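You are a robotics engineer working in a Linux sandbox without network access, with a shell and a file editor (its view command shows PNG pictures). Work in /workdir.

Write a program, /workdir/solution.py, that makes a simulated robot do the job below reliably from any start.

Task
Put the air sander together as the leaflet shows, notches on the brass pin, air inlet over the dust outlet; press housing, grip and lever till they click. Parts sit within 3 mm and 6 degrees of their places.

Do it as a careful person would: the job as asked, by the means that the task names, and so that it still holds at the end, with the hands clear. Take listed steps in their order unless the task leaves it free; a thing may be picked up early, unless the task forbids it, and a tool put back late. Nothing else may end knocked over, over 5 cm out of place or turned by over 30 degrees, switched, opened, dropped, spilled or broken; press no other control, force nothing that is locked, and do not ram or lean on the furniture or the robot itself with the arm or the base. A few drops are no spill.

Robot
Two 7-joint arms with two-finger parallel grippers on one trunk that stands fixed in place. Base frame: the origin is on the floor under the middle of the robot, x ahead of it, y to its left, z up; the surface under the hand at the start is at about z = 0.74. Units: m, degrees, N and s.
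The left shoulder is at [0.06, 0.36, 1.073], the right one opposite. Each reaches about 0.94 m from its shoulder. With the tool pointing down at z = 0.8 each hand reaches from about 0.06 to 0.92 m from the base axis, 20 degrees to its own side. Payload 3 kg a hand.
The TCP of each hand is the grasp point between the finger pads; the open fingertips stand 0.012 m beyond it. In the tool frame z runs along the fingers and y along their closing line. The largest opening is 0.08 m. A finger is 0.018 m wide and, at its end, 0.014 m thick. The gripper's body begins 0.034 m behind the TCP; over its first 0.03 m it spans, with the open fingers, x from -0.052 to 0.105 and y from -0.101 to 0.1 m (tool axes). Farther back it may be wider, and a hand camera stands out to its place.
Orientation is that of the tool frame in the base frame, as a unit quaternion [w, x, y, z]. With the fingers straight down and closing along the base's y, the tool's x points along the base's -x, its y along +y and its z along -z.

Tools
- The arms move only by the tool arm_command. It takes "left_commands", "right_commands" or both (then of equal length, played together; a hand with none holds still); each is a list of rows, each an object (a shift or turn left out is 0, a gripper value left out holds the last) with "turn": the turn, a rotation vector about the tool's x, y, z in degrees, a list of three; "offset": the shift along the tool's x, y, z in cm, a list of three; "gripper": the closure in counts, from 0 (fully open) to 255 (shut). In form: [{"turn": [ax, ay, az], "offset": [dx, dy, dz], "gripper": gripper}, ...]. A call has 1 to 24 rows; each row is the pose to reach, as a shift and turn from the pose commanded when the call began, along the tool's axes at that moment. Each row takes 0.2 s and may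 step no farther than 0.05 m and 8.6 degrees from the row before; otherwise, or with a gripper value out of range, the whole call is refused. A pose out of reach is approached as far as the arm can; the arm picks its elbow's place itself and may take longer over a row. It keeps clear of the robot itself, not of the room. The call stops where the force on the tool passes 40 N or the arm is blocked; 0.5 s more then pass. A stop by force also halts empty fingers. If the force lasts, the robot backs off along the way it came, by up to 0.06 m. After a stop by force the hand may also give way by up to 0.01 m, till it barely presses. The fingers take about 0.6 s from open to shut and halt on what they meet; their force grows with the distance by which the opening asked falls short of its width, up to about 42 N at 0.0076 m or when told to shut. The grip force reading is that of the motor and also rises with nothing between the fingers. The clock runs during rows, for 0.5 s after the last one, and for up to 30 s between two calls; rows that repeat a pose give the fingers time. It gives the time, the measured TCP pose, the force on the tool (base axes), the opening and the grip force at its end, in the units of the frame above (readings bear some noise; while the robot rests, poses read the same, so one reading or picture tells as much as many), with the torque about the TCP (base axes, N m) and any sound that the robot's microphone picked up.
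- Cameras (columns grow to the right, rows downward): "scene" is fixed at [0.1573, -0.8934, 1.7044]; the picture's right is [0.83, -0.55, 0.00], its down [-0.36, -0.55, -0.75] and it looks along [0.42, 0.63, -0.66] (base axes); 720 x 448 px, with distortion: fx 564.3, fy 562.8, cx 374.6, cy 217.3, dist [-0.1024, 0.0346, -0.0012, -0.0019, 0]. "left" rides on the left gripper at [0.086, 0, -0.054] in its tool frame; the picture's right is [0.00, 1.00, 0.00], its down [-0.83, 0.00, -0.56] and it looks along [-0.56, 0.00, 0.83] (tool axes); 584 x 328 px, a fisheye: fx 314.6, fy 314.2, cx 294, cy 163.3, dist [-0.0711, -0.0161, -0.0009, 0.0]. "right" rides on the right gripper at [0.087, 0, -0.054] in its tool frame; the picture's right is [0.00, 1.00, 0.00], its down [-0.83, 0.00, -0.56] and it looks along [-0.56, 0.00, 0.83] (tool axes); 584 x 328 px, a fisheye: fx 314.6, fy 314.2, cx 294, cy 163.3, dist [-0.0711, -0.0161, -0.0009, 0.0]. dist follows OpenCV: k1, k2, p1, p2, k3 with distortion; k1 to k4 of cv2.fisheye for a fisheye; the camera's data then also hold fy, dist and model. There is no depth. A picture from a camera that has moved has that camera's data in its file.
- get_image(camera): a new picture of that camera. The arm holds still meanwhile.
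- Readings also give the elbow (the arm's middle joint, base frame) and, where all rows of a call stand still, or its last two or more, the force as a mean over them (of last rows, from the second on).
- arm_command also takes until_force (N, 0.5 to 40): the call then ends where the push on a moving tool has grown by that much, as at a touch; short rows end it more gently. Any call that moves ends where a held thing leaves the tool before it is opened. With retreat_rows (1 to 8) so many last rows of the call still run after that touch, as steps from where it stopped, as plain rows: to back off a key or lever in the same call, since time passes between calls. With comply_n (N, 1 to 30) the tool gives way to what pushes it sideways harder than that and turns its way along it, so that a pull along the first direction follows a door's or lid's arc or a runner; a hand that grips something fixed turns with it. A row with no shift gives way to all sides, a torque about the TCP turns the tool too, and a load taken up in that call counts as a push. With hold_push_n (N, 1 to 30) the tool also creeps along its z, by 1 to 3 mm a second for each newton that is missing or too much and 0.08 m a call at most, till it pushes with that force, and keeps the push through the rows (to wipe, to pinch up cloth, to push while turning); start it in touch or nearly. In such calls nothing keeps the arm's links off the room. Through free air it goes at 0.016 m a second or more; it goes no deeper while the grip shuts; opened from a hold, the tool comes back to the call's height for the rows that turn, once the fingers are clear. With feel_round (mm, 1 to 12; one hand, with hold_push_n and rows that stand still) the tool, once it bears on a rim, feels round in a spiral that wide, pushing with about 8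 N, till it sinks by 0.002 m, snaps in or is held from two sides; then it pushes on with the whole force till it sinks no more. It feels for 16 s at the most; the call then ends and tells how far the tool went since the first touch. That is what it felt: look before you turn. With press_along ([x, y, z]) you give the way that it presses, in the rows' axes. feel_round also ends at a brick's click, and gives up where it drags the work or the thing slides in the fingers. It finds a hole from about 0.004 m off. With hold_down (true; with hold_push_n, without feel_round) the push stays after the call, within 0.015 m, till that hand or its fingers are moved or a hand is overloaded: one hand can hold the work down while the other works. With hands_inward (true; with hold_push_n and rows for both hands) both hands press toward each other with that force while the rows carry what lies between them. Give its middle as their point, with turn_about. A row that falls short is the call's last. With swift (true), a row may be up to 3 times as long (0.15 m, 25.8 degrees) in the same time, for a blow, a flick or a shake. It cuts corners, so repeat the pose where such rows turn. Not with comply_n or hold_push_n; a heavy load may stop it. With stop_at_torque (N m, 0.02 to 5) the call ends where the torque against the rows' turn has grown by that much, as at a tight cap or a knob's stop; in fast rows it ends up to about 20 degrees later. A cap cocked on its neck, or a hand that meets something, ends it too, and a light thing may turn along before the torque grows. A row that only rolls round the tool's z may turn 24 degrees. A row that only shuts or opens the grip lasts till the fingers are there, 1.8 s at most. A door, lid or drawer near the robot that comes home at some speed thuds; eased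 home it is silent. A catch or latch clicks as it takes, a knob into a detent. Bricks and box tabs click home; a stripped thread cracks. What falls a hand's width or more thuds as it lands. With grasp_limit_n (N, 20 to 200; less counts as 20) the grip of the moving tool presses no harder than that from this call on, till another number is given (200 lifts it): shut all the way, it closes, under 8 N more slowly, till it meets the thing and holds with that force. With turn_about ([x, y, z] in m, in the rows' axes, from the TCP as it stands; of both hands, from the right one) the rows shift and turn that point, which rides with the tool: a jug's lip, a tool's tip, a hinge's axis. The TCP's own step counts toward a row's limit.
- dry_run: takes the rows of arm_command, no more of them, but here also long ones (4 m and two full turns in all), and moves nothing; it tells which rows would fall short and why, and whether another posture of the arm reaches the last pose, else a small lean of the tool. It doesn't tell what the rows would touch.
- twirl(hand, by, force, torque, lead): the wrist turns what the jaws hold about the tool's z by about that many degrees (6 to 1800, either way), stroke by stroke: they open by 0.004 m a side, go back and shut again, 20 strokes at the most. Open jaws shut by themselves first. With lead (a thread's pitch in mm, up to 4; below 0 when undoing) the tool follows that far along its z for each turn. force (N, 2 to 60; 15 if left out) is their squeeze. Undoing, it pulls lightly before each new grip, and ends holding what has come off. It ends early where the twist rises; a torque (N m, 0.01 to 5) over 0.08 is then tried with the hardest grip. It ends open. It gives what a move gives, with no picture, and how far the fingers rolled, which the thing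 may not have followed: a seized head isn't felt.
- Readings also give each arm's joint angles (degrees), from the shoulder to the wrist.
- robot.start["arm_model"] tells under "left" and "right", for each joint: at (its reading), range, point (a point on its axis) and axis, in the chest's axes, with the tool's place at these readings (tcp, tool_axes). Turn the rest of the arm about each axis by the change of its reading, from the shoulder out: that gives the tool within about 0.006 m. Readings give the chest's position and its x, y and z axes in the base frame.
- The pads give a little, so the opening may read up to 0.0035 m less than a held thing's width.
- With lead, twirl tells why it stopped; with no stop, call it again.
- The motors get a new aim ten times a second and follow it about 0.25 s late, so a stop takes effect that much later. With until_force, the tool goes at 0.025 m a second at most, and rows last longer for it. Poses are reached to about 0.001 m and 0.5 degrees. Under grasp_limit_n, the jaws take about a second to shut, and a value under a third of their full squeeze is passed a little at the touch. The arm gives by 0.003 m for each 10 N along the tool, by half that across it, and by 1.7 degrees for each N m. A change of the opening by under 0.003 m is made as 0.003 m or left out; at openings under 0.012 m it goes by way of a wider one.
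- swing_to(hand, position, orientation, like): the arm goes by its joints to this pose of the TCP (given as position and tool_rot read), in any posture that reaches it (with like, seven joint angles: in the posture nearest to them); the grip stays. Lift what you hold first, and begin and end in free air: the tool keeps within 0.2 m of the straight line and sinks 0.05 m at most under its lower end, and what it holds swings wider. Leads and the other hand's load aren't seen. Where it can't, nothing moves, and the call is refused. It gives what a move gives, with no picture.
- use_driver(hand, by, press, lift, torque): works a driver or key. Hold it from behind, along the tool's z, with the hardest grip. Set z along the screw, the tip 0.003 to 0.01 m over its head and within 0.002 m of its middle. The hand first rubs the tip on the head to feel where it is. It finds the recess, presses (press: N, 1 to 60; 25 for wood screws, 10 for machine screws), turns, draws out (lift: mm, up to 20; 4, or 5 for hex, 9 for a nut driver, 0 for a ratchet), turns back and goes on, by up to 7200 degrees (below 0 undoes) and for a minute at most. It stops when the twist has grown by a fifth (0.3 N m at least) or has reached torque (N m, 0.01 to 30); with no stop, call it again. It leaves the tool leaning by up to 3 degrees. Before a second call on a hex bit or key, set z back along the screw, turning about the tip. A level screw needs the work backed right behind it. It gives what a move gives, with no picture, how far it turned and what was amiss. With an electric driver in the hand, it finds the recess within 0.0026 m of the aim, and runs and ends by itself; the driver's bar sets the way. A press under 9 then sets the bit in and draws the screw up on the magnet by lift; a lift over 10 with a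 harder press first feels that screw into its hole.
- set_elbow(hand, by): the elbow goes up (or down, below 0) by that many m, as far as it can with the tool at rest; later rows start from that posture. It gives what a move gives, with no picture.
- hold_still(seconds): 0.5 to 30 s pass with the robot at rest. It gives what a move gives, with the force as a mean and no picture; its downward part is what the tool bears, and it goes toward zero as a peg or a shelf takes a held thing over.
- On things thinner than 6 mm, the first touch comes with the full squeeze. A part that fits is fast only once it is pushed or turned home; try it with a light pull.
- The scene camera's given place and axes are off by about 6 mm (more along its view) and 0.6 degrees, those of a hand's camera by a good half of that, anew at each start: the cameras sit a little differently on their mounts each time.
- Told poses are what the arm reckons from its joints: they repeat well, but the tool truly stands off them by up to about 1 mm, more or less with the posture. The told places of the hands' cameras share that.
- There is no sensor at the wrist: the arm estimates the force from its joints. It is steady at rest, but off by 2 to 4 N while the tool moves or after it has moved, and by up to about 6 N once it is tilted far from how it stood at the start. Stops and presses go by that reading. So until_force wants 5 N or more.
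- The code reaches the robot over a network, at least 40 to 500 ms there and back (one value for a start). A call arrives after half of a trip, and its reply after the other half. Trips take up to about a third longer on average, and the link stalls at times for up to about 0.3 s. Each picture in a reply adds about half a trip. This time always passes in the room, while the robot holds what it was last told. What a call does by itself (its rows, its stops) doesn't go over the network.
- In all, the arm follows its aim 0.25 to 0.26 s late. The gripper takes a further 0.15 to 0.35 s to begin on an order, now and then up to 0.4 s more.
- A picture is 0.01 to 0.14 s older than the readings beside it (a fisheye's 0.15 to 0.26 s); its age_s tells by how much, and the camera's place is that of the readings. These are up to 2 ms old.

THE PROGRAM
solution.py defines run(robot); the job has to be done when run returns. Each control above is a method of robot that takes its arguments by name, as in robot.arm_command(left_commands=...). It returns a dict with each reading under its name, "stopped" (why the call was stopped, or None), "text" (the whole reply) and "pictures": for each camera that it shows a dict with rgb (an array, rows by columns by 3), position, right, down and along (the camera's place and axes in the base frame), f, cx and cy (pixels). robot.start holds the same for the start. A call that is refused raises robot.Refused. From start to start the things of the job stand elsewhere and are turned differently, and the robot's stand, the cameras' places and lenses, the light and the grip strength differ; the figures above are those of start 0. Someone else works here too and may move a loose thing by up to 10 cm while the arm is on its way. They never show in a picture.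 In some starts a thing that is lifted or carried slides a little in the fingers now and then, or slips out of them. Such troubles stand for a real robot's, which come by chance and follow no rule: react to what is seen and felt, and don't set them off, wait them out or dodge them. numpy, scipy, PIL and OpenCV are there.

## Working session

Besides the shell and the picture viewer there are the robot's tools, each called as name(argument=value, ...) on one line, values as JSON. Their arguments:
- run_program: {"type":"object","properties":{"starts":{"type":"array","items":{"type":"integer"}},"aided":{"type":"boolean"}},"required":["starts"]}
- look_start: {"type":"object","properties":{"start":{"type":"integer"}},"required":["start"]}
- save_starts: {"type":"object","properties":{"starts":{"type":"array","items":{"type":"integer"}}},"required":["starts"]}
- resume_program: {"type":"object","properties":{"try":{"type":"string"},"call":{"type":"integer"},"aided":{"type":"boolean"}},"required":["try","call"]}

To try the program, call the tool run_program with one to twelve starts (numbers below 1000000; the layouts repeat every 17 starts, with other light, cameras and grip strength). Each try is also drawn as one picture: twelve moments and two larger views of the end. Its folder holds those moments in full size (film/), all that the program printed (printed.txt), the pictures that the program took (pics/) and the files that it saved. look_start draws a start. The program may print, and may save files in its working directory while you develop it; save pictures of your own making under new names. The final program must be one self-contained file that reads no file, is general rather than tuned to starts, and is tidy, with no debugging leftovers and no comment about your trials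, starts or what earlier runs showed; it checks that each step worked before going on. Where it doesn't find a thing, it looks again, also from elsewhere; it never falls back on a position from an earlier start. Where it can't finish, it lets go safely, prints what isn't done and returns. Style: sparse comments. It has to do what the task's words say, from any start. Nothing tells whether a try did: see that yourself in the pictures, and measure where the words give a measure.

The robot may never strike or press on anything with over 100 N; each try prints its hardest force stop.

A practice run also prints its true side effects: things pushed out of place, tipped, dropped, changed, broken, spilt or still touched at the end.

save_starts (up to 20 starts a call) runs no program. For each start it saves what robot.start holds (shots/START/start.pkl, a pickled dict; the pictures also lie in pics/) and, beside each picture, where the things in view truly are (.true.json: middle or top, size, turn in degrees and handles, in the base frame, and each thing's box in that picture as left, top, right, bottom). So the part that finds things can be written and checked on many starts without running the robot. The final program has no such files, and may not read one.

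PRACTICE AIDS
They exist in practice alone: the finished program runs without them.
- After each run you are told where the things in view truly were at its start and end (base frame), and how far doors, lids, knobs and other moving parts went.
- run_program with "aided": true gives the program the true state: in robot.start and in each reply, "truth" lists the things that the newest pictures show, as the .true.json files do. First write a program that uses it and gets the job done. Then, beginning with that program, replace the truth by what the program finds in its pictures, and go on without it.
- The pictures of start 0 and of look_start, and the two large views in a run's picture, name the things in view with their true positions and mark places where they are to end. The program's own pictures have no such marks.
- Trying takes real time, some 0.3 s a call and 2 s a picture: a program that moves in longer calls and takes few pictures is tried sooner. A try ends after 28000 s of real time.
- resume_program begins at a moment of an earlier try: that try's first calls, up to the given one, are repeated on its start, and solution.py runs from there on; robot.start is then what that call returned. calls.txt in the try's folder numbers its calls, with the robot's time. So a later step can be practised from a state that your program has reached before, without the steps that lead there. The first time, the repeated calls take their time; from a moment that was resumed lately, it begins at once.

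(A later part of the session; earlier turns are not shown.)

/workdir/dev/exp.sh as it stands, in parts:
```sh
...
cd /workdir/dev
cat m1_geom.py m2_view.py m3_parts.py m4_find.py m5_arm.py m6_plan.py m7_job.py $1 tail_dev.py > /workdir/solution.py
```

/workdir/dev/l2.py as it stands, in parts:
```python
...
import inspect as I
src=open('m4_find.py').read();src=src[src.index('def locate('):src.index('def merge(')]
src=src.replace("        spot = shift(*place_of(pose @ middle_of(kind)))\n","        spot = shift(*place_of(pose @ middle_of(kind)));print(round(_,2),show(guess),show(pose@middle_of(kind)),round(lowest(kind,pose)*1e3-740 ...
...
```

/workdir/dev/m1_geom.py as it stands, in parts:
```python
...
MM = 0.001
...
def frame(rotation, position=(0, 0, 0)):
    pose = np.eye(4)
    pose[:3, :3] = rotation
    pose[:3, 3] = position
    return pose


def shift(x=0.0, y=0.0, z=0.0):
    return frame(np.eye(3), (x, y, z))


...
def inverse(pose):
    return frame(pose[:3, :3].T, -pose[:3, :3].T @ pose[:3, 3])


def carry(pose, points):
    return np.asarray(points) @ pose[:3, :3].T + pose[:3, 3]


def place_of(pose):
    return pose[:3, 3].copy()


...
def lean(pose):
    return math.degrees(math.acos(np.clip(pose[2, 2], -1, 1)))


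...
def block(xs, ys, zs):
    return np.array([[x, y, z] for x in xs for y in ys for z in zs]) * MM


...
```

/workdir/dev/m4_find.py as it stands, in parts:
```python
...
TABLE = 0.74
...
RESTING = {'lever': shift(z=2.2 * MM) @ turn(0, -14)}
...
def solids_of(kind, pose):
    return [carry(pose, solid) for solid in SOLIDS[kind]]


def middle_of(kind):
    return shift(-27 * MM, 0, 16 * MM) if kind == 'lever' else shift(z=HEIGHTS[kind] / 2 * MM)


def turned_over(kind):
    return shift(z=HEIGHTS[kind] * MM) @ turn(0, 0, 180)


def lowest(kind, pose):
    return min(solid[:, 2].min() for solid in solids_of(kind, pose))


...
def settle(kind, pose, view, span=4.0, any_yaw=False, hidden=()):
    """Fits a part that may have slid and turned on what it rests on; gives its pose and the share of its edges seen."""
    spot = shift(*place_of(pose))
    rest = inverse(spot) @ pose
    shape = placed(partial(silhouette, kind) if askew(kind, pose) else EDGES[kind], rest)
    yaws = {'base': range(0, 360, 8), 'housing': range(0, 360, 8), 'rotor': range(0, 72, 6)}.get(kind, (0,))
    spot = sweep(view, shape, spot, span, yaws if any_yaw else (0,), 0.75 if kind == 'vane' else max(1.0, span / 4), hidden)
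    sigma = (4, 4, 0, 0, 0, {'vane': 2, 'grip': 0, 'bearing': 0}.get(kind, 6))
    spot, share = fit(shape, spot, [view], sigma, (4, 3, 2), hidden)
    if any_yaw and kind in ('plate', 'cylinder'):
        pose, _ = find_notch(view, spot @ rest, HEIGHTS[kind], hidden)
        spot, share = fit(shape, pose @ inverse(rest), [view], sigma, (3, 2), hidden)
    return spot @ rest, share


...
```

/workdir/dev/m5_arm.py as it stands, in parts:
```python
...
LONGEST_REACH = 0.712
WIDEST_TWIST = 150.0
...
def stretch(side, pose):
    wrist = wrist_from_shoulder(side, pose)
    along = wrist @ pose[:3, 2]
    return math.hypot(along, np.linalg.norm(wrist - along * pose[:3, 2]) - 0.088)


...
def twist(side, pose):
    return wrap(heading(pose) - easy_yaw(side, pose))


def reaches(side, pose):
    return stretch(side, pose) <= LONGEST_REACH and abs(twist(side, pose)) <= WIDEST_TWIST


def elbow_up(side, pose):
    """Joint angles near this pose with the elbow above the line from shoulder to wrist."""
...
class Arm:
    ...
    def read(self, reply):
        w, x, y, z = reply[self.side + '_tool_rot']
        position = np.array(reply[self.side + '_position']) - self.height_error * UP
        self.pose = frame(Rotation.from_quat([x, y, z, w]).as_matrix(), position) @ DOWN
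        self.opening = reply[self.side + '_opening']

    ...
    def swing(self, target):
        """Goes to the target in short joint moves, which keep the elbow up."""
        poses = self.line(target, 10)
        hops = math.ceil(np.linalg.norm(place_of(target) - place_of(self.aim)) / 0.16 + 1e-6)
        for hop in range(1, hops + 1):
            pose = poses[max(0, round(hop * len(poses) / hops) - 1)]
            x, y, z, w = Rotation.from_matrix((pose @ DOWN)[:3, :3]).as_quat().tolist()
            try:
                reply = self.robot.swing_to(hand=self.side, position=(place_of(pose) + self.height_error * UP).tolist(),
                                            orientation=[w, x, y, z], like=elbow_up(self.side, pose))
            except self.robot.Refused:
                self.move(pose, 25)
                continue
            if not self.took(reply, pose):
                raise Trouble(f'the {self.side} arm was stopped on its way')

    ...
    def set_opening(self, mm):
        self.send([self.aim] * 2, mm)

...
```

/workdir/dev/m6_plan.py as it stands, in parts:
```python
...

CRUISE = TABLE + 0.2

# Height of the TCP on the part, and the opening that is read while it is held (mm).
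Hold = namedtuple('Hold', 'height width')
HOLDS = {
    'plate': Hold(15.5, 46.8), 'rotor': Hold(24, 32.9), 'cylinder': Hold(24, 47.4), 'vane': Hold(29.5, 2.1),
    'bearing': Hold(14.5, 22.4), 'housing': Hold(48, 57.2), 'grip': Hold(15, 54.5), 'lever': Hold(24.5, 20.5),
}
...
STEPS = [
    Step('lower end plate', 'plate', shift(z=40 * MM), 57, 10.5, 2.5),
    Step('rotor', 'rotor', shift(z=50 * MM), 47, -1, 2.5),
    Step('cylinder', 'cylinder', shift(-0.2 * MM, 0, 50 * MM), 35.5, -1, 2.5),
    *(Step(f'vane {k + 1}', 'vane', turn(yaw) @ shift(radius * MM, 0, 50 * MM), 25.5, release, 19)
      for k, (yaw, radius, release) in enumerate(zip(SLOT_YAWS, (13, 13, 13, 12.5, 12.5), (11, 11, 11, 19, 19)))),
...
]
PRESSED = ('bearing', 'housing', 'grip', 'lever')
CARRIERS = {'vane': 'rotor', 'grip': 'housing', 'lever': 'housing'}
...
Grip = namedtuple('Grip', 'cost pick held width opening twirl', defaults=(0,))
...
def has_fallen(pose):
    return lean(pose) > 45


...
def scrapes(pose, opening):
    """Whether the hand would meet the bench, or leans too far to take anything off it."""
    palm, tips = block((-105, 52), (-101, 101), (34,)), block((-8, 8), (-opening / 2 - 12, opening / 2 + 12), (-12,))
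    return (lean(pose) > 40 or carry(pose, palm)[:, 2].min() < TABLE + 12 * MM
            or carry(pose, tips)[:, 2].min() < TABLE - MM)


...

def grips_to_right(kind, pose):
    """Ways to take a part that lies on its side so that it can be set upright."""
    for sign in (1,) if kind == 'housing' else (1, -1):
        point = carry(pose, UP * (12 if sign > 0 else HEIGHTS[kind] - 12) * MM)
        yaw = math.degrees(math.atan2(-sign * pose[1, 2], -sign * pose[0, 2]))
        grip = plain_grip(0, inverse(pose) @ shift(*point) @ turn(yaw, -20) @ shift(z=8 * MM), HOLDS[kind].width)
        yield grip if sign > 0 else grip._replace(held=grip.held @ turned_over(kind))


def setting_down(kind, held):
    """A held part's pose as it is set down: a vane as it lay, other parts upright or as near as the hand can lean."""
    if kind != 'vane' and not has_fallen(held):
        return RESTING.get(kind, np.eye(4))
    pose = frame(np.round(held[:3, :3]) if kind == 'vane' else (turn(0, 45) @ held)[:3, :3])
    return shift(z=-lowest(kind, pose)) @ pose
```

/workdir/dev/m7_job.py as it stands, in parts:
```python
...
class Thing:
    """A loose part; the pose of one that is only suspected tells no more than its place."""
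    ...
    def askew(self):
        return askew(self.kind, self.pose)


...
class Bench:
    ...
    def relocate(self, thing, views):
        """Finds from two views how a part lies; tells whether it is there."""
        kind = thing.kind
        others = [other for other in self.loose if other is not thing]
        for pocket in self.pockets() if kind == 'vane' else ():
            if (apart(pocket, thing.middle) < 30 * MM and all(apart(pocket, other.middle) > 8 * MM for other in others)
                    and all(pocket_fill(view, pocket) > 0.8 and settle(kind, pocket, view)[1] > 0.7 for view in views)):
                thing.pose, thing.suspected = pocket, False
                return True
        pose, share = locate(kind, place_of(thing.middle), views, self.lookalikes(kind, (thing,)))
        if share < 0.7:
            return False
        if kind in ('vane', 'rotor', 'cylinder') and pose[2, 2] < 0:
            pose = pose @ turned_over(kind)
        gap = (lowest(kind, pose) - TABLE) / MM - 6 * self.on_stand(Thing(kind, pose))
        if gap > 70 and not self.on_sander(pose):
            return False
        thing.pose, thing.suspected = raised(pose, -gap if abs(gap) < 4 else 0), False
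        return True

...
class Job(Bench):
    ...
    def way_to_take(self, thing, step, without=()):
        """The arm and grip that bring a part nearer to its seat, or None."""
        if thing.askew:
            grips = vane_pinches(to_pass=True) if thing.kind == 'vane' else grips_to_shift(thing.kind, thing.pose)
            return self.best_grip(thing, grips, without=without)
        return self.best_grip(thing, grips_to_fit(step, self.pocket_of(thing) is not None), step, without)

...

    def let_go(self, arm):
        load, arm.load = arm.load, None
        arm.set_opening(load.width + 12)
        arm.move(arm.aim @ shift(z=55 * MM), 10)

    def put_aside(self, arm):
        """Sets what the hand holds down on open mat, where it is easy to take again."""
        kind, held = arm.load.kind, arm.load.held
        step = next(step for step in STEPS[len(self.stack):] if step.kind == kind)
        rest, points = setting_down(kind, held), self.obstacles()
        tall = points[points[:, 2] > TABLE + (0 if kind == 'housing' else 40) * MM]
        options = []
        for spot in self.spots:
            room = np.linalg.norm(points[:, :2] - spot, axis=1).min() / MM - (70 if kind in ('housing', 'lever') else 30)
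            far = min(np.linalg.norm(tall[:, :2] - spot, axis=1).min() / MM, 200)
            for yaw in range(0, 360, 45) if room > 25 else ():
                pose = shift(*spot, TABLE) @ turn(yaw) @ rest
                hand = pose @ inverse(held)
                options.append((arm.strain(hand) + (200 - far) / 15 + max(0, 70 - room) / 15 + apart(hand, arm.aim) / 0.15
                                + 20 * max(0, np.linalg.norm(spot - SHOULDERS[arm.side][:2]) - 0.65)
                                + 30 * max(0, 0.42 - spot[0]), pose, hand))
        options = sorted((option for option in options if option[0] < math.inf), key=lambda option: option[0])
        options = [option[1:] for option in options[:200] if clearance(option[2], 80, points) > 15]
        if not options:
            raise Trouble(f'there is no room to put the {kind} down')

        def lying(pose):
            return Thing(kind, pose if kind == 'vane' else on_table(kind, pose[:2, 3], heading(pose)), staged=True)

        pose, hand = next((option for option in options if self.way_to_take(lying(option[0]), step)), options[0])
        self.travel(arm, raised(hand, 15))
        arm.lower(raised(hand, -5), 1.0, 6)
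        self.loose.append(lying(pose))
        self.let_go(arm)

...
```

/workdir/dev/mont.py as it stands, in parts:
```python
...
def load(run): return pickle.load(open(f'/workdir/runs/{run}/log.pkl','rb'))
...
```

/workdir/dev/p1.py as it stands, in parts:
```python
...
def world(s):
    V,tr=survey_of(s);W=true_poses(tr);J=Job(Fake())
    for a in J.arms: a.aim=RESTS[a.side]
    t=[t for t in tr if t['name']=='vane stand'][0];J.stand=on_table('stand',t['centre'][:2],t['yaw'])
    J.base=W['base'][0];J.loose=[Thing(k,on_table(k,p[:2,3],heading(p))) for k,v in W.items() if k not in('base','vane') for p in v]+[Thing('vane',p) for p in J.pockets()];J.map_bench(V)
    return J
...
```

run_program(starts=[0,6,14,10], aided=true)

```text
start 0: the program ran to its end; ended at 962 s after 535 calls; force stops 0; side effects: none; picture: runs/018_start0/film.png
truly, at the start (base frame, m): sander base middle [0.656, -0.051, 0.788], turned -99.0 degrees; end plate middle [0.563, 0.099, 0.745], turned -100.0 degrees; end plate middle [0.541, 0.342, 0.745], turned 62.0 degrees; motor cylinder middle [0.654, 0.23, 0.753], turned -79.0 degrees; slotted rotor middle [0.746, 0.102, 0.753], turned -36.0 degrees; rotor vane middle [0.789, -0.114, 0.759], turned -89.0 degrees; rotor vane middle [0.79, -0.154, 0.759], turned -89.0 degrees; rotor vane middle [0.791, -0.194, 0.759], turned -89.0 degrees; rotor vane middle [0.792, -0.234, 0.759], turned -89.0 degrees; rotor vane middle [0.792, -0.274, 0.759], turned -89.0 degrees; ball bearing middle [0.737, 0.24, 0.744], turned 42.0 degrees; sander housing middle [0.502, -0.186, 0.774], turned 83.0 degrees; palm grip middle [0.802, 0.321, 0.749], turned 60.0 degrees; throttle lever middle [0.832, -0.37, 0.746], turned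 162.0 degrees; lever rest middle [0.7, -0.285, 0.747], turned -90.0 degrees; vane stand middle [0.791, -0.194, 0.747], turned -89.0 degrees
truly, at the end (base frame, m): sander base middle [0.656, -0.052, 0.788], turned -99.0 degrees; sander housing middle [0.654, -0.068, 0.814], turned -99.0 degrees; palm grip middle [0.658, -0.04, 0.842], turned 50.0 degrees; throttle lever middle [0.655, -0.062, 0.852], turned -100.0 degrees
the sander is assembled
calls 535 clock 962.3

start 6: the program ran to its end; ended at 1255 s after 607 calls; force stops 0; side effects: none; picture: runs/018_start6/film.png
truly, at the start (base frame, m): sander base middle [0.653, 0.038, 0.788], turned -84.0 degrees; end plate middle [0.768, 0.02, 0.745], turned -166.0 degrees; end plate middle [0.492, 0.168, 0.745], turned 178.0 degrees; motor cylinder middle [0.734, 0.191, 0.753], turned 32.0 degrees; slotted rotor middle [0.587, 0.179, 0.753], turned -70.0 degrees; rotor vane middle [0.83, -0.053, 0.759], turned -88.0 degrees; rotor vane middle [0.831, -0.093, 0.759], turned -88.0 degrees; rotor vane middle [0.832, -0.133, 0.759], turned -88.0 degrees; rotor vane middle [0.833, -0.173, 0.759], turned -88.0 degrees; rotor vane middle [0.834, -0.213, 0.759], turned -88.0 degrees; ball bearing middle [0.713, 0.377, 0.744], turned -119.0 degrees; sander housing middle [0.705, -0.126, 0.774], turned -108.0 degrees; palm grip middle [0.832, 0.316, 0.749], turned -171.0 degrees; throttle lever middle [0.575, -0.202, 0.746], turned -104.0 degrees; lever rest middle [0.75, -0.235, 0.747], turned -90.0 degrees; vane stand middle [0.832, -0.133, 0.747], turned -88.0 degrees
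truly, at the end (base frame, m): sander base middle [0.654, 0.038, 0.788], turned -84.0 degrees; sander housing middle [0.655, 0.021, 0.814], turned -85.0 degrees; palm grip middle [0.653, 0.049, 0.842], turned 149.0 degrees; throttle lever middle [0.655, 0.027, 0.852], turned -85.0 degrees
the plate is not where it was
the sander is assembled
calls 607 clock 1254.9

start 14: the program ran to its end; ended at 1074 s after 651 calls; force stops 0; side effects: none; picture: runs/018_start14/film.png
truly, at the start (base frame, m): sander base middle [0.675, -0.044, 0.788], turned -103.0 degrees; end plate middle [0.646, 0.106, 0.745], turned 151.0 degrees; end plate middle [0.801, 0.011, 0.745], turned 36.0 degrees; motor cylinder middle [0.901, 0.27, 0.753], turned 105.0 degrees; slotted rotor middle [0.857, 0.092, 0.753], turned 51.0 degrees; rotor vane middle [0.825, -0.191, 0.759], turned -81.0 degrees; rotor vane middle [0.831, -0.231, 0.759], turned -81.0 degrees; rotor vane middle [0.837, -0.27, 0.759], turned -81.0 degrees; rotor vane middle [0.843, -0.31, 0.759], turned -81.0 degrees; rotor vane middle [0.85, -0.349, 0.759], turned -81.0 degrees; ball bearing middle [0.738, 0.071, 0.744], turned -4.0 degrees; sander housing middle [0.656, -0.23, 0.774], turned 57.0 degrees; palm grip middle [0.563, 0.151, 0.749], turned -178.0 degrees; throttle lever middle [0.641, -0.402, 0.746], turned 124.0 degrees; lever rest middle [0.75, -0.385, 0.747], turned -90.0 degrees; vane stand middle [0.837, -0.27, 0.747], turned -81.0 degrees
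truly, at the end (base frame, m): sander base middle [0.676, -0.043, 0.788], turned -103.0 degrees; end plate middle [0.678, -0.032, 0.785], turned -104.0 degrees; end plate middle [0.679, -0.032, 0.821], turned -103.0 degrees; motor cylinder middle [0.678, -0.031, 0.803], turned -106.0 degrees; ball bearing middle [0.679, -0.032, 0.83], turned 28.0 degrees; sander housing middle [0.672, -0.06, 0.814], turned -103.0 degrees; palm grip middle [0.678, -0.032, 0.842], turned 169.0 degrees; throttle lever middle [0.673, -0.053, 0.852], turned -104.0 degrees
the sander is assembled
calls 651 clock 1073.9

start 10: the program ran to its end; ended at 1525 s after 899 calls; force stops 0; side effects: none; picture: runs/018_start10/film.png
truly, at the start (base frame, m): sander base middle [0.474, 0.075, 0.788], turned -162.0 degrees; end plate middle [0.522, 0.235, 0.745], turned 128.0 degrees; end plate middle [0.634, 0.304, 0.745], turned 8.0 degrees; motor cylinder middle [0.72, 0.318, 0.753], turned -93.0 degrees; slotted rotor middle [0.395, 0.372, 0.753], turned 9.0 degrees; rotor vane middle [0.679, -0.028, 0.759], turned -85.0 degrees; rotor vane middle [0.683, -0.068, 0.759], turned -85.0 degrees; rotor vane middle [0.687, -0.108, 0.759], turned -85.0 degrees; rotor vane middle [0.69, -0.148, 0.759], turned -85.0 degrees; rotor vane middle [0.694, -0.188, 0.759], turned -85.0 degrees; ball bearing middle [0.675, 0.401, 0.744], turned -149.0 degrees; sander housing middle [0.682, 0.1, 0.774], turned -100.0 degrees; palm grip middle [0.549, 0.425, 0.749], turned 107.0 degrees; throttle lever middle [0.669, -0.279, 0.746], turned 80.0 degrees; lever rest middle [0.6, -0.235, 0.747], turned -90.0 degrees; vane stand middle [0.687, -0.108, 0.747], turned -85.0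 degrees
truly, at the end (base frame, m): sander base middle [0.474, 0.075, 0.788], turned -162.0 degrees; end plate middle [0.486, 0.078, 0.785], turned -163.0 degrees; end plate middle [0.486, 0.078, 0.821], turned -162.0 degrees; motor cylinder middle [0.486, 0.078, 0.803], turned -162.0 degrees; ball bearing middle [0.486, 0.078, 0.83], turned -179.0 degrees; sander housing middle [0.399, 0.657, 0.798], turned 95.0 degrees; palm grip middle [0.549, 0.425, 0.749], turned 107.0 degrees; throttle lever middle [0.669, -0.279, 0.746], turned 80.0 degrees
the bearing has slipped out of the fingers
the housing is not where it was
the housing is not where it was
the housing has slipped out of the fingers
the housing is not where it was
the housing is not where it was
the housing is not where it was
the housing is not where it was
the housing is not where it was
it has not worked after many tries
not fitted: housing, palm grip, lever
calls 899 clock 1525.0
```

```bash
cd /workdir/dev; grep -n "advance housing" ../runs/018_start10/trace.txt | head -3; grep -n "advance bearing" ../runs/018_start10/trace.txt | head; awk '/> advance housing/{f=1} f' ../runs/018_start10/trace.txt | grep -v "> find\|= advance" | cut -c1-170 | head -120
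```

```text
324: 472  > advance housing
334: 480  > advance housing
352: 506  > advance housing
273: 403  > advance bearing
286: 420  > advance bearing
313: 467  > advance bearing
 472  > advance housing
 472    > inspect housing[685.45 130.10 740.00 | -99.7 0.0 0.0]
 476        settle housing -> ([685.54 128.45 740.00 | -99.9 0.0 0.0] 0.89)
 476    = inspect  -> True
 476   = find  -> housing[685.54 128.45 740.00 | -99.9 0.0 0.0]
 476   > pick housing[685.54 128.45 740.00 | -99.9 0.0 0.0] left Grip([0.00 0.00 48.00 | 10.0 0.0 0.0] 0)
 480       settle housing -> ([682.02 130.76 740.00 | -101.1 0.0 0.0] 0.05)
 480   X pick Trouble('the housing is not where it was')
 480  X advance Trouble('the housing is not where it was')
 480  > advance housing
 480    > inspect housing[685.54 128.45 740.00 | -99.9 0.0 0.0]
 484        settle housing -> ([683.28 129.30 740.00 | 150.6 0.0 0.0] 0.08)
 488        settle housing -> ([682.93 134.74 740.00 | 124.7 0.0 0.0] 0.11)
 488     > relocate housing[685.54 128.45 740.00 | -99.9 0.0 0.0] (view484 view488)
 488         locate housing -> ([582.38 166.48 767.78 | -43.2 15.3 -90.0] 0.85)
 488     = relocate  -> True
 488    = inspect  -> True
 488   = find  -> housing[582.38 166.48 769.12 | -43.2 15.3 -90.0]
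 488   > pick housing[582.38 166.48 769.12 | -43.2 15.3 -90.0] left Grip([-1.99 -7.25 14.74 | -105.3 70.0 0.0] 0)
 492       settle housing -> ([582.41 166.16 769.12 | -42.9 15.3 -90.0] 0.90)
 495    = lower 2.50 7 [0.23 0.25 0.94] -> 0.19
 497   > put_aside left
 504       ! stopped in row 20 (left hand): the force on the tool changed by as much as was asked; the commanded pose now lies on the row's line, as far along as the tool
 504    = lower 1.00 6 -> 4.07
 504    > let_go left
 506  > advance housing
 506    > inspect housing[416.00 620.00 740.00 | 60.4 0.0 0.0]
 512        settle housing -> ([408.78 628.18 740.00 | 115.1 0.0 0.0] 0.07)
 516        settle housing -> ([409.21 617.40 740.00 | 133.4 0.0 0.0] 0.13)
 516     > relocate housing[416.00 620.00 740.00 | 60.4 0.0 0.0] (view512 view516)
 516         locate housing -> ([395.89 635.45 768.97 | 26.8 15.4 -90.7] 0.85)
 516     = relocate  -> True
 516    = inspect  -> True
 516   = find  -> housing[395.89 635.45 769.71 | 26.8 15.4 -90.7]
 516   > pick housing[395.89 635.45 769.71 | 26.8 15.4 -90.7] left Grip([-2.00 -7.28 14.64 | -105.4 70.7 0.0] 0)
 520       settle housing -> ([396.58 635.36 769.71 | 27.3 15.4 -90.7] 0.72)
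 523    = lower 2.50 7 [-0.16  0.3   0.94] -> -0.17
 525   > put_aside left
 530       ! stopped in row 19 (left hand): the force on the tool changed by as much as was asked; the commanded pose now lies on the row's line, as far along as the tool
 530    = lower 1.00 6 -> 4.32
 530    > let_go left
 532  > advance housing
 532    > inspect housing[416.00 620.00 740.00 | 105.4 0.0 0.0]
 537        settle housing -> ([419.46 624.10 740.00 | -167.1 0.0 0.0] 0.08)
 541        settle housing -> ([422.09 620.52 740.00 | 168.6 0.0 0.0] 0.05)
 541     > relocate housing[416.00 620.00 740.00 | 105.4 0.0 0.0] (view537 view541)
 541         locate housing -> ([389.21 618.40 767.92 | 68.3 14.0 -90.2] 0.86)
 541     = relocate  -> True
 541    = inspect  -> True
 541   = find  -> housing[389.21 618.40 768.66 | 68.3 14.0 -90.2]
 541   > pick housing[389.21 618.40 768.66 | 68.3 14.0 -90.2] left Grip([-1.82 -7.30 14.71 | -104.0 70.2 -0.0] 0)
 545       settle housing -> ([389.16 618.79 768.66 | 68.9 14.0 -90.2] 0.80)
 548    = lower 2.50 7 [-0.32  0.12  0.94] -> 0.44
 550   > put_aside left
 555       ! stopped in row 20 (left hand): the force on the tool changed by as much as was asked; the commanded pose now lies on the row's line, as far along as the tool
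 555    = lower 1.00 6 -> 4.15
 555    > let_go left
 557  > advance housing
 557    > inspect housing[416.00 620.00 740.00 | 59.1 0.0 0.0]
 562        settle housing -> ([410.19 628.21 740.00 | 112.1 0.0 0.0] 0.06)
 566        settle housing -> ([412.64 615.34 740.00 | 132.4 0.0 0.0] 0.17)
 566     > relocate housing[416.00 620.00 740.00 | 59.1 0.0 0.0] (view562 view566)
 566         locate housing -> ([396.35 637.62 769.69 | 20.5 15.3 -92.1] 0.85)
 566     = relocate  -> True
 566    = inspect  -> True
 566   = find  -> housing[396.35 637.62 770.73 | 20.5 15.3 -92.1]
 566   > pick housing[396.35 637.62 770.73 | 20.5 15.3 -92.1] left Grip([-2.01 -7.34 14.47 | -105.3 72.0 0.0] 0)
 570       settle housing -> ([397.45 637.79 770.73 | 22.2 15.3 -92.1] 0.61)
 575    = lower 2.50 7 [-0.13  0.32  0.94] -> 0.37
 577   > put_aside left
 582       ! stopped in row 19 (left hand): the force on the tool changed by as much as was asked; the commanded pose now lies on the row's line, as far along as the tool
 582    = lower 1.00 6 -> 3.93
 582    > let_go left
 584  > advance housing
 584    > inspect housing[416.00 620.00 740.00 | 105.3 0.0 0.0]
 589        settle housing -> ([411.42 624.06 740.00 | -165.1 0.0 0.0] 0.09)
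 593        settle housing -> ([420.84 620.35 740.00 | 168.6 0.0 0.0] 0.05)
 593     > relocate housing[416.00 620.00 740.00 | 105.3 0.0 0.0] (view589 view593)
 593         locate housing -> ([387.92 618.43 768.03 | 68.2 0.0 -90.0] 0.72)
 593     = relocate  -> True
 593    = inspect  -> True
 593   = find  -> housing[387.92 618.43 768.50 | 68.2 0.0 -90.0]
 593   > pick housing[387.92 618.43 768.50 | 68.2 0.0 -90.0] left Grip([-0.00 -7.52 14.74 | -90.0 70.0 -0.0] 0)
 597       settle housing -> ([387.95 617.87 768.50 | 67.1 0.0 -90.0] 0.64)
 600    = lower 2.50 7 [-0.32  0.13  0.94] -> 0.44
 602   > put_aside left
 607       ! stopped in row 20 (left hand): the force on the tool changed by as much as was asked; the commanded pose now lies on the row's line, as far along as the tool
 607    = lower 1.00 6 -> 3.54
 607    > let_go left
 609  > advance housing
 609    > inspect housing[416.00 620.00 740.00 | 44.9 0.0 0.0]
 614        settle housing -> ([409.61 620.24 740.00 | 109.2 0.0 0.0] 0.07)
 618        settle housing -> ([412.18 616.07 740.00 | 132.9 0.0 0.0] 0.16)
 618     > relocate housing[416.00 620.00 740.00 | 44.9 0.0 0.0] (view614 view618)
 618         locate housing -> ([396.74 636.40 768.87 | 23.1 15.5 -90.9] 0.86)
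 618     = relocate  -> True
 618    = inspect  -> True
 618   = find  -> housing[396.74 636.40 770.00 | 23.1 15.5 -90.9]
 618   > pick housing[396.74 636.40 770.00 | 23.1 15.5 -90.9] left Grip([-2.02 -7.29 14.62 | -105.5 70.9 0.0] 0)
 622       settle housing -> ([397.19 636.25 770.00 | 24.1 15.5 -90.9] 0.58)
 622   X pick Trouble('the housing is not where it was')
 622  X advance Trouble('the housing is not where it was')
 622  > advance housing
 622    > inspect housing[396.74 636.40 770.00 | 23.1 15.5 -90.9]
 630     > relocate housing[396.74 636.40 770.00 | 23.1 15.5 -90.9] (view626 view630)
 630         locate housing -> ([396.91 636.98 768.08 | 23.9 15.4 -89.9] 0.87)
 630     = relocate  -> True
 630    = inspect  -> True
 630   = find  -> housing[396.91 636.98 769.16 | 23.9 15.4 -89.9]
 630   > pick housing[396.91 636.98 769.16 | 23.9 15.4 -89.9] left Grip([-2.00 -7.24 14.74 | -105.4 69.9 0.0] 0)
 634       settle housing -> ([397.11 636.68 769.16 | 24.4 15.4 -89.9] 0.67)
 640    = lower 2.50 7 [-0.14  0.31  0.94] -> 0.45
 642   > put_aside left
 647       ! stopped in row 19 (left hand): the force on the tool changed by as much as was asked; the commanded pose now lies on the row's line, as far along as the tool
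 647    = lower 1.00 6 -> 4.44
 647    > let_go left
 649  > advance housing
 649    > inspect housing[416.00 620.00 740.00 | 105.5 0.0 0.0]
 655        settle housing -> ([413.64 624.94 740.00 | -165.8 0.0 0.0] 0.09)
 659        settle housing -> ([422.55 622.44 740.00 | 169.0 0.0 0.0] 0.05)
```

View /workdir/runs/018_start10/film.png

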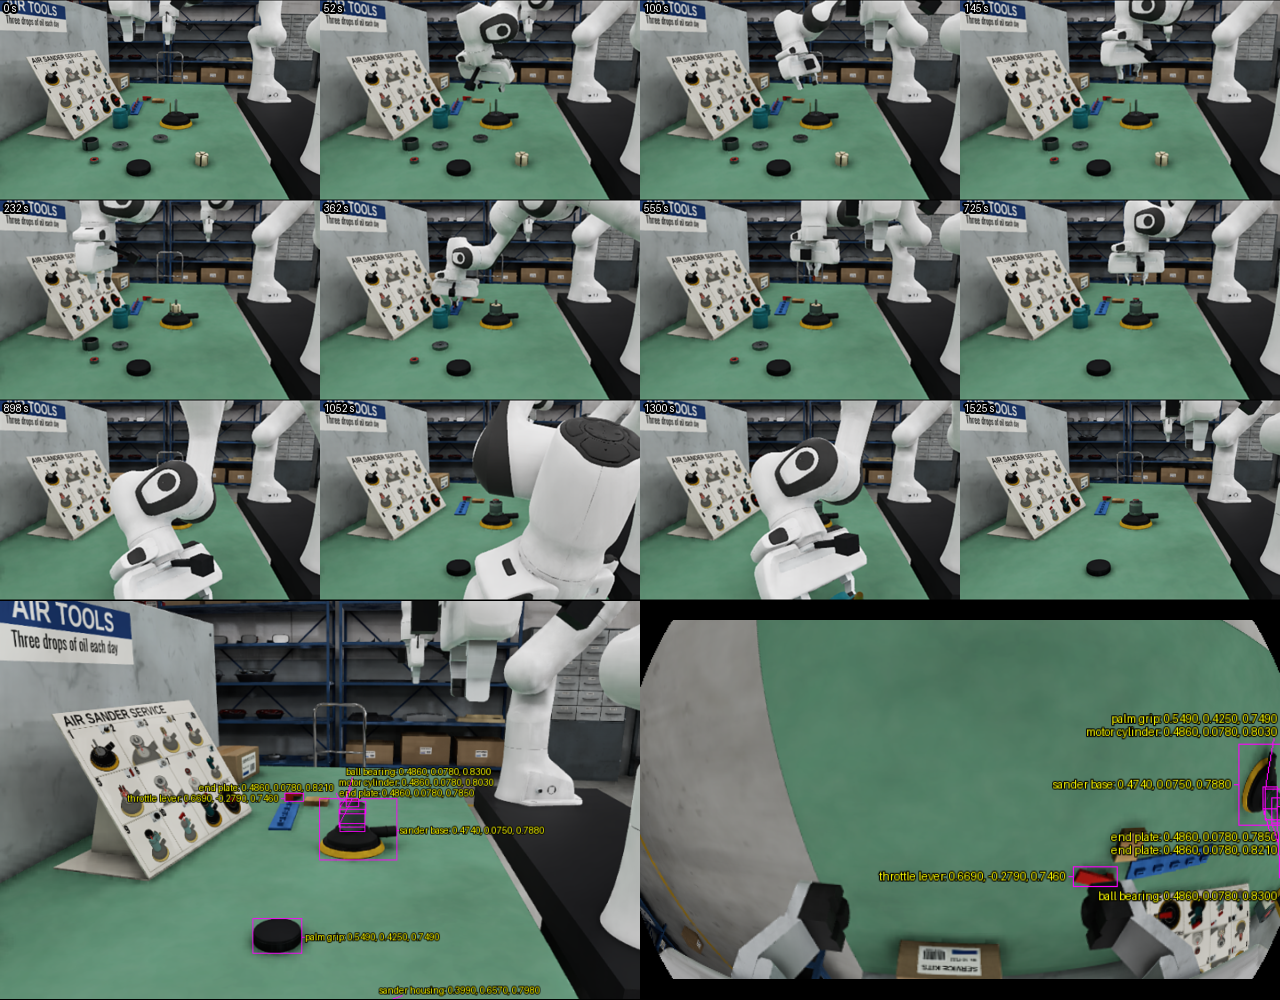

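```bash
cd /workdir/dev; cat calls.py; python3 calls.py 018_start10 470 506 | cut -c1-220; python3 pics.py 0.9 3 018_start10:476,480,484,488,492,512; python3 - <<'E'
import pickle
L=pickle.load(open('/workdir/runs/018_start10/log.pkl','rb'))
for l in L:
    if l['kind']=='pic' and 440<l['n']<520:
        print(l['n'],[(t['centre'],t['size'],t['yaw']) for t in l['truth'] if 'housing' in t['name']])
E
```

```text
import sys
from dv import *
L=pickle.load(open(f'/workdir/runs/{sys.argv[1]}/log.pkl','rb'));a,b=int(sys.argv[2]),int(sys.argv[3])
for l in L:
    if a<=l['n']<=b:
        if l['kind']=='pic': print(l['n'],'pic',l['cam'],l['tag']);continue
        k=l['args'];h=k.get('hand') or ('left' if 'left_commands' in k else 'right');r=l['reply'];w,x,y,z=r[h+'_tool_rot']
        P=frame(Rotation.from_quat([x,y,z,w]).as_matrix(),r[h+'_position'])@DOWN
        ex=[t for t in r['text'].split('\n') if not t.startswith(('left_','right_','clock','chest')) and 'joints allow' not in t]
        print(l['n'],l['kind'][:5],h[0],r['clock'],show(P),r[h+'_force'],r[h+'_opening'],r[h+'_joint angles'] if len(sys.argv)>4 else '',{x:y for x,y in k.items() if 'commands' not in x and l['kind']!='swing_to'} or '',*ex)
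470 arm_c l 730.5 [485.40 78.30 851.00 | -76.9 0.1 -0.1] [1.1, 0.5, -1.3] 0.0133  {'until_force': 6} stopped in row 18 (left hand): the force on the tool changed by as much as was asked; the commanded pose now lies on th
471 arm_c l 734.8 [485.30 78.40 846.20 | -76.9 0.1 -0.1] [0.9, 0.8, 1.1] 0.0133  {'until_force': 30} stopped in row 19 (left hand): the force on the tool changed by as much as was asked; the commanded pose now lies on th
472 arm_c l 736.6 [484.90 78.40 892.20 | -76.9 -0.1 0.1] [0.7, 0.0, -1.3] 0.0133  
473 arm_c l 737.8 [484.40 78.60 939.70 | -76.9 -0.1 0.1] [1.2, -0.2, -1.6] 0.0133  
474 swing l 740.1 [612.90 129.40 940.40 | -0.1 0.1 0.1] [0.6, 0.2, -1.2] 0.0133  
475 arm_c l 741.9 [612.30 129.80 920.20 | -0.1 0.1 0.1] [1.7, 1.4, -1.3] 0.0799  
476 pic left find/inspect
477 arm_c l 744.7 [612.20 130.00 939.60 | -0.1 0.1 0.1] [0.6, 0.0, -2.2] 0.0799  
478 swing l 747.7 [685.20 128.10 939.60 | -89.9 -0.0 0.2] [0.2, 1.0, -1.7] 0.0799  
479 arm_c l 750.4 [685.40 128.20 843.30 | -89.8 -0.0 0.2] [1.4, 1.1, -0.5] 0.0799  
480 pic left advance/pick
481 arm_c l 752.0 [685.50 128.90 940.50 | -89.8 -0.0 0.2] [1.4, -0.1, -0.8] 0.0799  
482 swing l 754.9 [612.30 128.30 940.60 | -0.1 -0.1 0.0] [1.0, 0.9, -0.8] 0.0799  
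483 arm_c l 756.1 [612.20 128.40 920.00 | -0.2 -0.1 0.0] [1.7, 1.7, -2.0] 0.0799  
484 pic left find/inspect
485 arm_c l 759.0 [612.30 128.50 940.40 | -0.2 -0.1 0.0] [0.9, 1.4, -2.1] 0.0799  
486 swing l 761.4 [649.40 191.90 940.20 | -60.0 -0.1 -0.1] [0.9, 0.9, -1.5] 0.0799  
487 arm_c l 762.6 [649.10 191.80 919.70 | -59.8 -0.1 -0.1] [1.2, 0.5, -0.2] 0.0799  
488 pic left find/inspect
489 arm_c l 766.9 [648.80 191.90 939.80 | -59.8 -0.1 -0.1] [0.5, 0.2, -1.5] 0.0799  
490 swing l 769.7 [605.80 191.10 940.00 | -133.0 -19.9 0.1] [0.2, 0.9, -1.6] 0.0799  
491 arm_c l 772.9 [605.00 191.10 828.70 | -132.9 -19.9 0.1] [0.5, 1.0, -0.5] 0.0799  
492 pic left advance/pick
493 arm_c l 774.4 [598.30 183.20 801.20 | -133.0 -19.9 0.1] [1.5, 0.8, -0.8] 0.0799  
494 arm_c l 776.2 [596.80 182.00 795.70 | -132.9 -19.9 0.1] [1.2, 2.1, 0.6] 0.0799  
495 arm_c l 778.5 [592.80 176.70 776.80 | -132.9 -19.9 0.1] [1.4, 1.0, -1.4] 0.0799  {'until_force': 7}
496 arm_c l 780.4 [592.70 176.70 776.80 | -133.0 -19.9 0.1] [1.5, 0.4, -1.3] 0.0568  
497 arm_c l 782.6 [601.60 187.20 814.50 | -133.0 -20.0 0.1] [-0.3, 1.0, -2.6] 0.0568  
498 arm_c l 784.6 [611.10 197.10 851.80 | -133.0 -20.0 -0.0] [0.4, -0.2, -1.8] 0.0568  
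499 arm_c l 786.0 [611.10 197.40 940.90 | -132.9 -20.0 0.1] [-0.4, 0.4, -3.2] 0.0568  
500 swing l 787.6 [544.90 341.40 940.40 | -102.3 -3.4 -19.6] [2.5, -0.3, -2.0] 0.0568  
501 swing l 789.0 [482.70 475.80 939.60 | -79.3 21.6 -21.9] [1.8, 0.1, -0.4] 0.0568  
502 swing l 790.5 [416.20 619.40 940.00 | -44.9 45.0 0.2] [2.8, -0.1, -2.1] 0.0568  
503 arm_c l 794.5 [416.10 619.80 783.40 | -45.0 45.0 0.1] [2.7, 0.5, -0.6] 0.0568  
504 arm_c l 799.0 [416.80 619.30 767.80 | -45.0 45.2 0.1] [2.4, -0.1, -1.0] 0.0568  {'until_force': 6} stopped in row 20 (left hand): the force on the tool changed by as much as was asked; the commanded pose now lies on 
505 arm_c l 800.2 [416.80 619.30 767.80 | -45.1 45.3 0.1] [2.2, -0.3, -0.7] 0.069  
506 arm_c l 802.2 [443.80 592.00 806.90 | -45.0 45.2 0.1] [3.3, 0.0, 0.2] 0.069  
441 [([0.682, 0.1, 0.774], [0.115, 0.058, 0.068], -100.0)]
444 [([0.682, 0.1, 0.774], [0.115, 0.058, 0.068], -100.0)]
448 [([0.682, 0.1, 0.774], [0.115, 0.058, 0.068], -100.0)]
454 [([0.682, 0.1, 0.774], [0.115, 0.058, 0.068], -100.0)]
462 [([0.682, 0.1, 0.774], [0.115, 0.058, 0.068], -100.0)]
468 [([0.682, 0.1, 0.774], [0.115, 0.058, 0.068], -100.0)]
476 [([0.682, 0.1, 0.774], [0.115, 0.058, 0.068], -100.0)]
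480 [([0.627, 0.172, 0.761], [0.115, 0.058, 0.068], -43.0)]
484 [([0.627, 0.172, 0.761], [0.115, 0.058, 0.068], -43.0)]
488 [([0.627, 0.172, 0.761], [0.115, 0.058, 0.068], -43.0)]
492 [([0.627, 0.172, 0.761], [0.115, 0.058, 0.068], -43.0)]
512 [([0.406, 0.679, 0.761], [0.115, 0.058, 0.068], 27.0)]
516 [([0.406, 0.679, 0.761], [0.115, 0.058, 0.068], 27.0)]
```

View /workdir/dev/a.png

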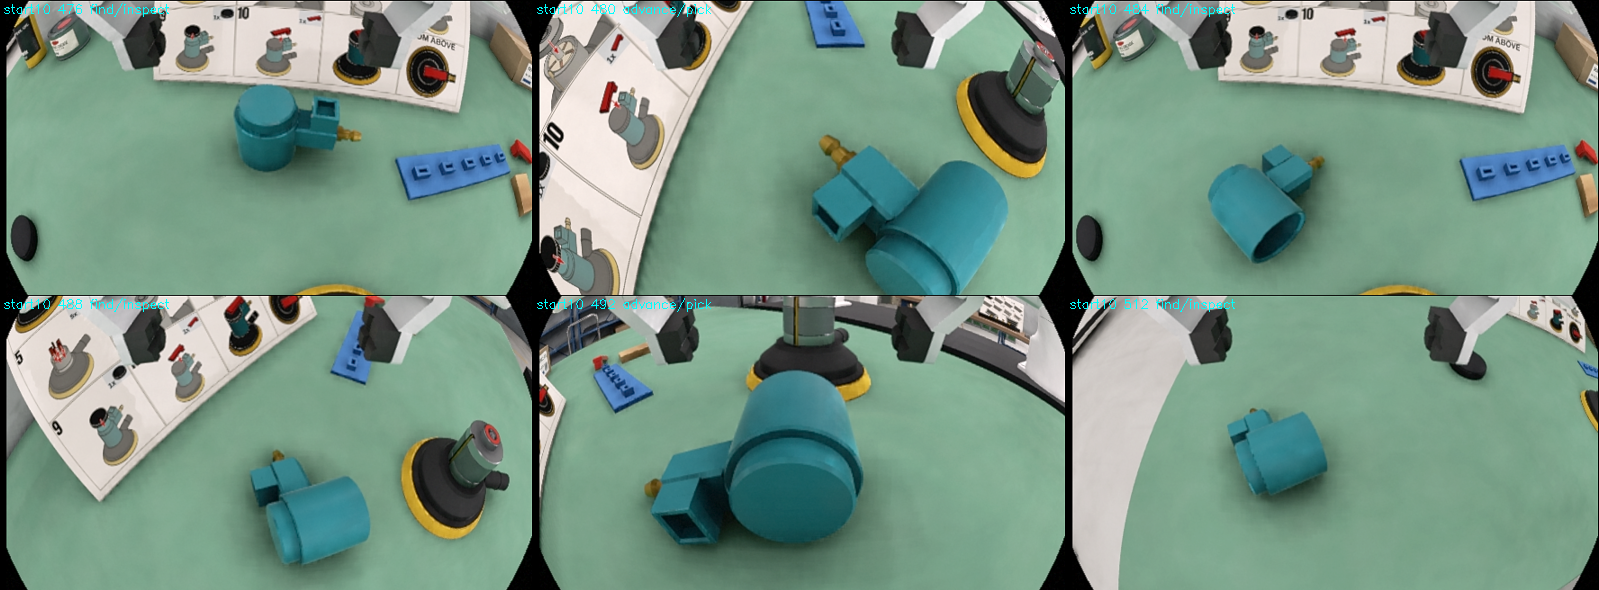

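```bash
cd /workdir/dev; python3 - <<'E'
s=open('m6_plan.py').read()
a=s.index("def grips_to_right");
s=s[:a]+'''def grips_to_right(kind, pose):
    """Ways to take a part that has fallen over; the nearer to upright it can be let go, the less they cost."""
    middle, width = middle_of(kind), 69.5 if kind == 'lever' else HOLDS[kind].width
    stances = [(middle, yaw, back) for yaw in ((90, -90) if kind == 'lever' else range(0, 360, 10)) for back in (4, 10)]
    if kind == 'housing':
        # High up, where it can be set upright, one finger has to stop short of the air inlet.
        stances = [(shift(z=52 * MM), yaw, 7) for yaw in (50, -50, 130, -130)]
        stances += [(shift(z=12 * MM), yaw, 6) for yaw in range(0, 360, 15)]
    ends = [np.eye(4), turned_over(kind)] if kind in REVERSIBLE else [np.eye(4)]
    for (middle, yaw, back), pitch, end in itertools.product(stances, range(-180, 180, 10), ends):
        hand = middle @ turn(yaw, pitch) @ shift(z=back * MM)
        grip = Grip(0, end @ hand, inverse(hand), width, min(80, width + (8 if back == 7 else 16)))
        askance = abs((pose @ grip.pick)[2, 1])
        if (askance < (0.5 if kind in ('housing', 'lever') else 0.1) and not scrapes(pose @ grip.pick, grip.opening)
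                and np.vstack(solids_of(kind, grip.held))[:, 2].max() < 32 * MM):
            yield grip._replace(cost=lean(setting_down(kind, grip.held)) / 3 + lean(pose @ grip.pick) / 10 + back / 4)


def setting_down(kind, held):
    """A held part's pose as it is let go: a vane as it lay, other parts upright or as near as the hand can lean."""
    if kind == 'vane':
        pose = frame(np.round(held[:3, :3]))
        return shift(z=-lowest(kind, pose)) @ pose
    if not has_fallen(held):
        return RESTING.get(kind, np.eye(4))
    options = []
    for hand in (turn(0, pitch) for pitch in range(-40, 81, 5)):
        pose = hand @ held
        touch, fall = -lowest(kind, pose), max(0, 11 * MM - carry(hand, PALM)[:, 2].min() + lowest(kind, pose))
        if fall <= {'lever': 20, 'grip': 15}.get(kind, 2) * MM:
            options.append(frame(pose[:3, :3], (0, 0, pose[2, 3] + touch + fall)))
    return min(options, key=lean)
'''
s=s.replace('''    palm, tips = block((-105, 52), (-101, 101), (34,)), block((-8, 8), (-opening / 2 - 12, opening / 2 + 12), (-12,))
    return (lean(pose) > 40 or carry(pose, palm)[:, 2].min() < TABLE + 12 * MM
''','''    tips = block((-8, 8), (-opening / 2 - 12, opening / 2 + 12), (-12,))
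    return (lean(pose) > 40 or carry(pose, PALM)[:, 2].min() < TABLE + 12 * MM
''')
s=s.replace("CRUISE = TABLE + 0.2\n","CRUISE = TABLE + 0.2\nPALM = block((-105, 52), (-101, 101), (34,))\n")
s=s.replace("PRESSED = (","REVERSIBLE = ('vane', 'rotor', 'cylinder', 'bearing')\nPRESSED = (")
open('m6_plan.py','w').write(s)

s=open('m7_job.py').read()
s=s.replace("if kind in ('vane', 'rotor', 'cylinder') and pose[2, 2] < 0:","if kind in REVERSIBLE and pose[2, 2] < 0:")
s=s.replace('''    def let_go(self, arm):
        load, arm.load = arm.load, None
        arm.set_opening(load.width + 12)''','''    def let_go(self, arm, play=12):
        load, arm.load = arm.load, None
        arm.set_opening(load.width + play)''')
s=s.replace('''        self.loose.append(lying(pose))
        self.let_go(arm)''','''        self.loose.append(lying(pose))
        self.let_go(arm, 24)''')
open('m7_job.py','w').write(s)

s=open('m5_arm.py').read()
s=s.replace('''    return stretch(side, pose) <= LONGEST_REACH and abs(twist(side, pose)) <= WIDEST_TWIST''','''    return (stretch(side, pose) <= LONGEST_REACH and abs(twist(side, pose)) <= WIDEST_TWIST
            and (lean(pose) < 30 or 30 < elbow_up(side, pose)[5] < 200))''')
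s=s.replace('''        hops = math.ceil(np.linalg.norm(place_of(target) - place_of(self.aim)) / 0.16 + 1e-6)''','''        hops = math.ceil(max(np.linalg.norm(place_of(target) - place_of(self.aim)) / 0.16,
                             (lean(target) + lean(self.aim)) / 30) + 1e-6)''')
open('m5_arm.py','w').write(s)

s=open('m4_find.py').read()
s=s.replace("sigma = (4, 4, 0, 0, 0, {'vane': 2, 'grip': 0, 'bearing': 0}.get(kind, 6))","sigma = (4, 4, 1.5 * (askew(kind, pose) and kind != 'vane'), 0, 0, {'vane': 2, 'grip': 0, 'bearing': 0}.get(kind, 6))")
open('m4_find.py','w').write(s)
E
cat > p5.py <<'E'
from p1 import *
J=world(44)
J.stack=[(s.kind,s.seat) for s in STEPS[:1]]
def lay(kind,R,xy):
    p=R.copy();p[:3,3]=(*xy,0);return shift(z=TABLE-lowest(kind,p))@p
for kind,name,R in [('housing','side',turn(-43,15.3,-90)),('housing','side2',turn(100,15.3,90)),('housing','tripod',turn(30,30)),('housing','updown',turn(20,-4,180)),('lever','back',turn(20,0,180)),('lever','side',turn(20,0,90)),('lever','side81',turn(20,0,-81)),('grip','updown',turn(0,0,180)),('grip','edge',turn(0,0,90)),('cylinder','side',turn(0,33,90)),('rotor','side',turn(70,33,90)),('bearing','edge',turn(70,33,90)),('plate','edge',turn(70,33,90))]:
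    t=time.time();th=Thing(kind,lay(kind,R,(.45,-.2)));st=[s for s in STEPS if s.kind==kind][-1]
    w=J.way_to_take(th,st)
    if not w: print(kind,name,None);continue
    g=w[1];r=setting_down(kind,g.held)
    e=lambda p:np.round(np.r_[p[:3,3]*1e3,Rotation.from_matrix(p[:3,:3]).as_euler('ZYX',degrees=True)])
    print(kind,name,w[0].side,f'c{g.cost:.1f}','hand',e(th.pose@g.pick),'-> tilt',round(lean(r)),'fall',round(lowest(kind,r)*1e3),'handlean',round(lean(r@inverse(g.held))),f'{time.time()-t:.1f}s')
E
python3 p5.py 2>&1 | grep -v Warn
```

```text
housing side left c9.1 hand [ 483. -160.  775. -133.    0.   25.] -> tilt 10 fall 0 handlean 80 0.1s
housing side2 left c12.0 hand [ 502. -194.  775. -170.    0.  -25.] -> tilt 10 fall 0 handlean 80 0.1s
housing tripod right c1.5 hand [ 471. -188.  796.   74.   23.   20.] -> tilt 0 fall 0 handlean 0 0.0s
housing updown right c32.0 hand [ 450. -202.  800.   66.  -23.   -3.] -> tilt 80 fall 0 handlean 80 0.4s
lever back left c43.3 hand [ 424. -208.  756.  -70.  -10.    0.] -> tilt 115 fall 15 handlean 55 0.0s
lever side right c7.9 hand [ 431. -226.  757.  110.  -20.    0.] -> tilt 10 fall 20 handlean 60 0.0s
lever side81 left c6.1 hand [ 418. -191.  762.  -70.  -21.   -0.] -> tilt 0 fall 18 handlean 60 0.0s
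grip updown right c37.7 hand [ 448. -203.  758.   60.  -20.   -0.] -> tilt 95 fall 10 handlean 65 0.4s
grip edge right c11.0 hand [ 450. -212.  779.   90.  -20.    0.] -> tilt 15 fall 13 handlean 55 0.1s
cylinder side left c12.9 hand [ 450. -212.  768.  -89.  -20.   -3.] -> tilt 25 fall 0 handlean 45 0.2s
rotor side left c14.8 hand [ 459. -203.  766.  -19.  -20.   -3.] -> tilt 25 fall 0 handlean 45 0.2s
bearing edge left c16.5 hand [ 451. -200.  761.  -19.  -20.   -3.] -> tilt 30 fall 1 handlean 40 0.2s
plate edge right c15.6 hand [ 458. -202.  773.  159.  -20.    3.] -> tilt 25 fall 2 handlean 45 0.1s
```

```bash
cd /workdir/dev; cat ex8.py | head -40; sed -i 's/for back in (4, 10)\]/for back in (4, 11)]/; s/{.lever.: 20, .grip.: 15}/{'"'lever'"': 25, '"'grip'"': 15}/' m6_plan.py; python3 p5.py 2>&1 | grep "lever\|grip"; head -5 ../runs/018_start10/calls.txt; sed -n '480,484p' ../runs/018_start10/calls.txt | cut -c1-150
```

```text
def run(robot):
    arm=Arm(robot,'left');P=arm.pose
    R=frame(turn(heading(P))[:3,:3]);centre=shift(.40355,.0755,.863)@R
    for dx,dy in ((0,0),(-1.,0),(-1.8,0),(1.8,0)):
        top=centre@shift(dx*MM,dy*MM)
        arm.move(raised(top,6));arm.home_in(top);print('offset',dx,dy,show(inverse(centre)@arm.pose));a0=arm.aim
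        for d in (2,4,5,6,7,8,10,12,14,16,18,21,25):
            arm.send([raised(a0,-d)]*1);f=R[:3,:3].T@robot.last['left_force']
            print('  ',d,np.round(place_of(inverse(centre)@arm.pose)*1e3,1),np.round(f,1))
            if f[2]>22: break
        arm.move(raised(a0,6),4)
lever back left c39.6 hand [ 423. -206.  757.  -70.  -20.    0.] -> tilt 100 fall 20 handlean 60 0.0s
lever side right c7.9 hand [ 431. -226.  757.  110.  -20.    0.] -> tilt 10 fall 20 handlean 60 0.0s
lever side81 left c6.4 hand [ 418. -191.  763.  -70.  -21.   -0.] -> tilt 0 fall 18 handlean 60 0.0s
grip updown right c36.3 hand [ 448. -203.  759.   60.  -20.   -0.] -> tilt 90 fall 15 handlean 70 0.4s
grip edge right c11.2 hand [ 450. -210.  773.   90.  -20.    0.] -> tilt 20 fall 9 handlean 50 0.1s
1 1.2 s swing_to
2 2.5 s swing_to
3 4.3 s swing_to
4 6.0 s arm_command
5 6.1 s get_image
480 750.5 s get_image
481 752.0 s arm_command
482 754.9 s swing_to
483 756.1 s arm_command
484 756.2 s get_image
```

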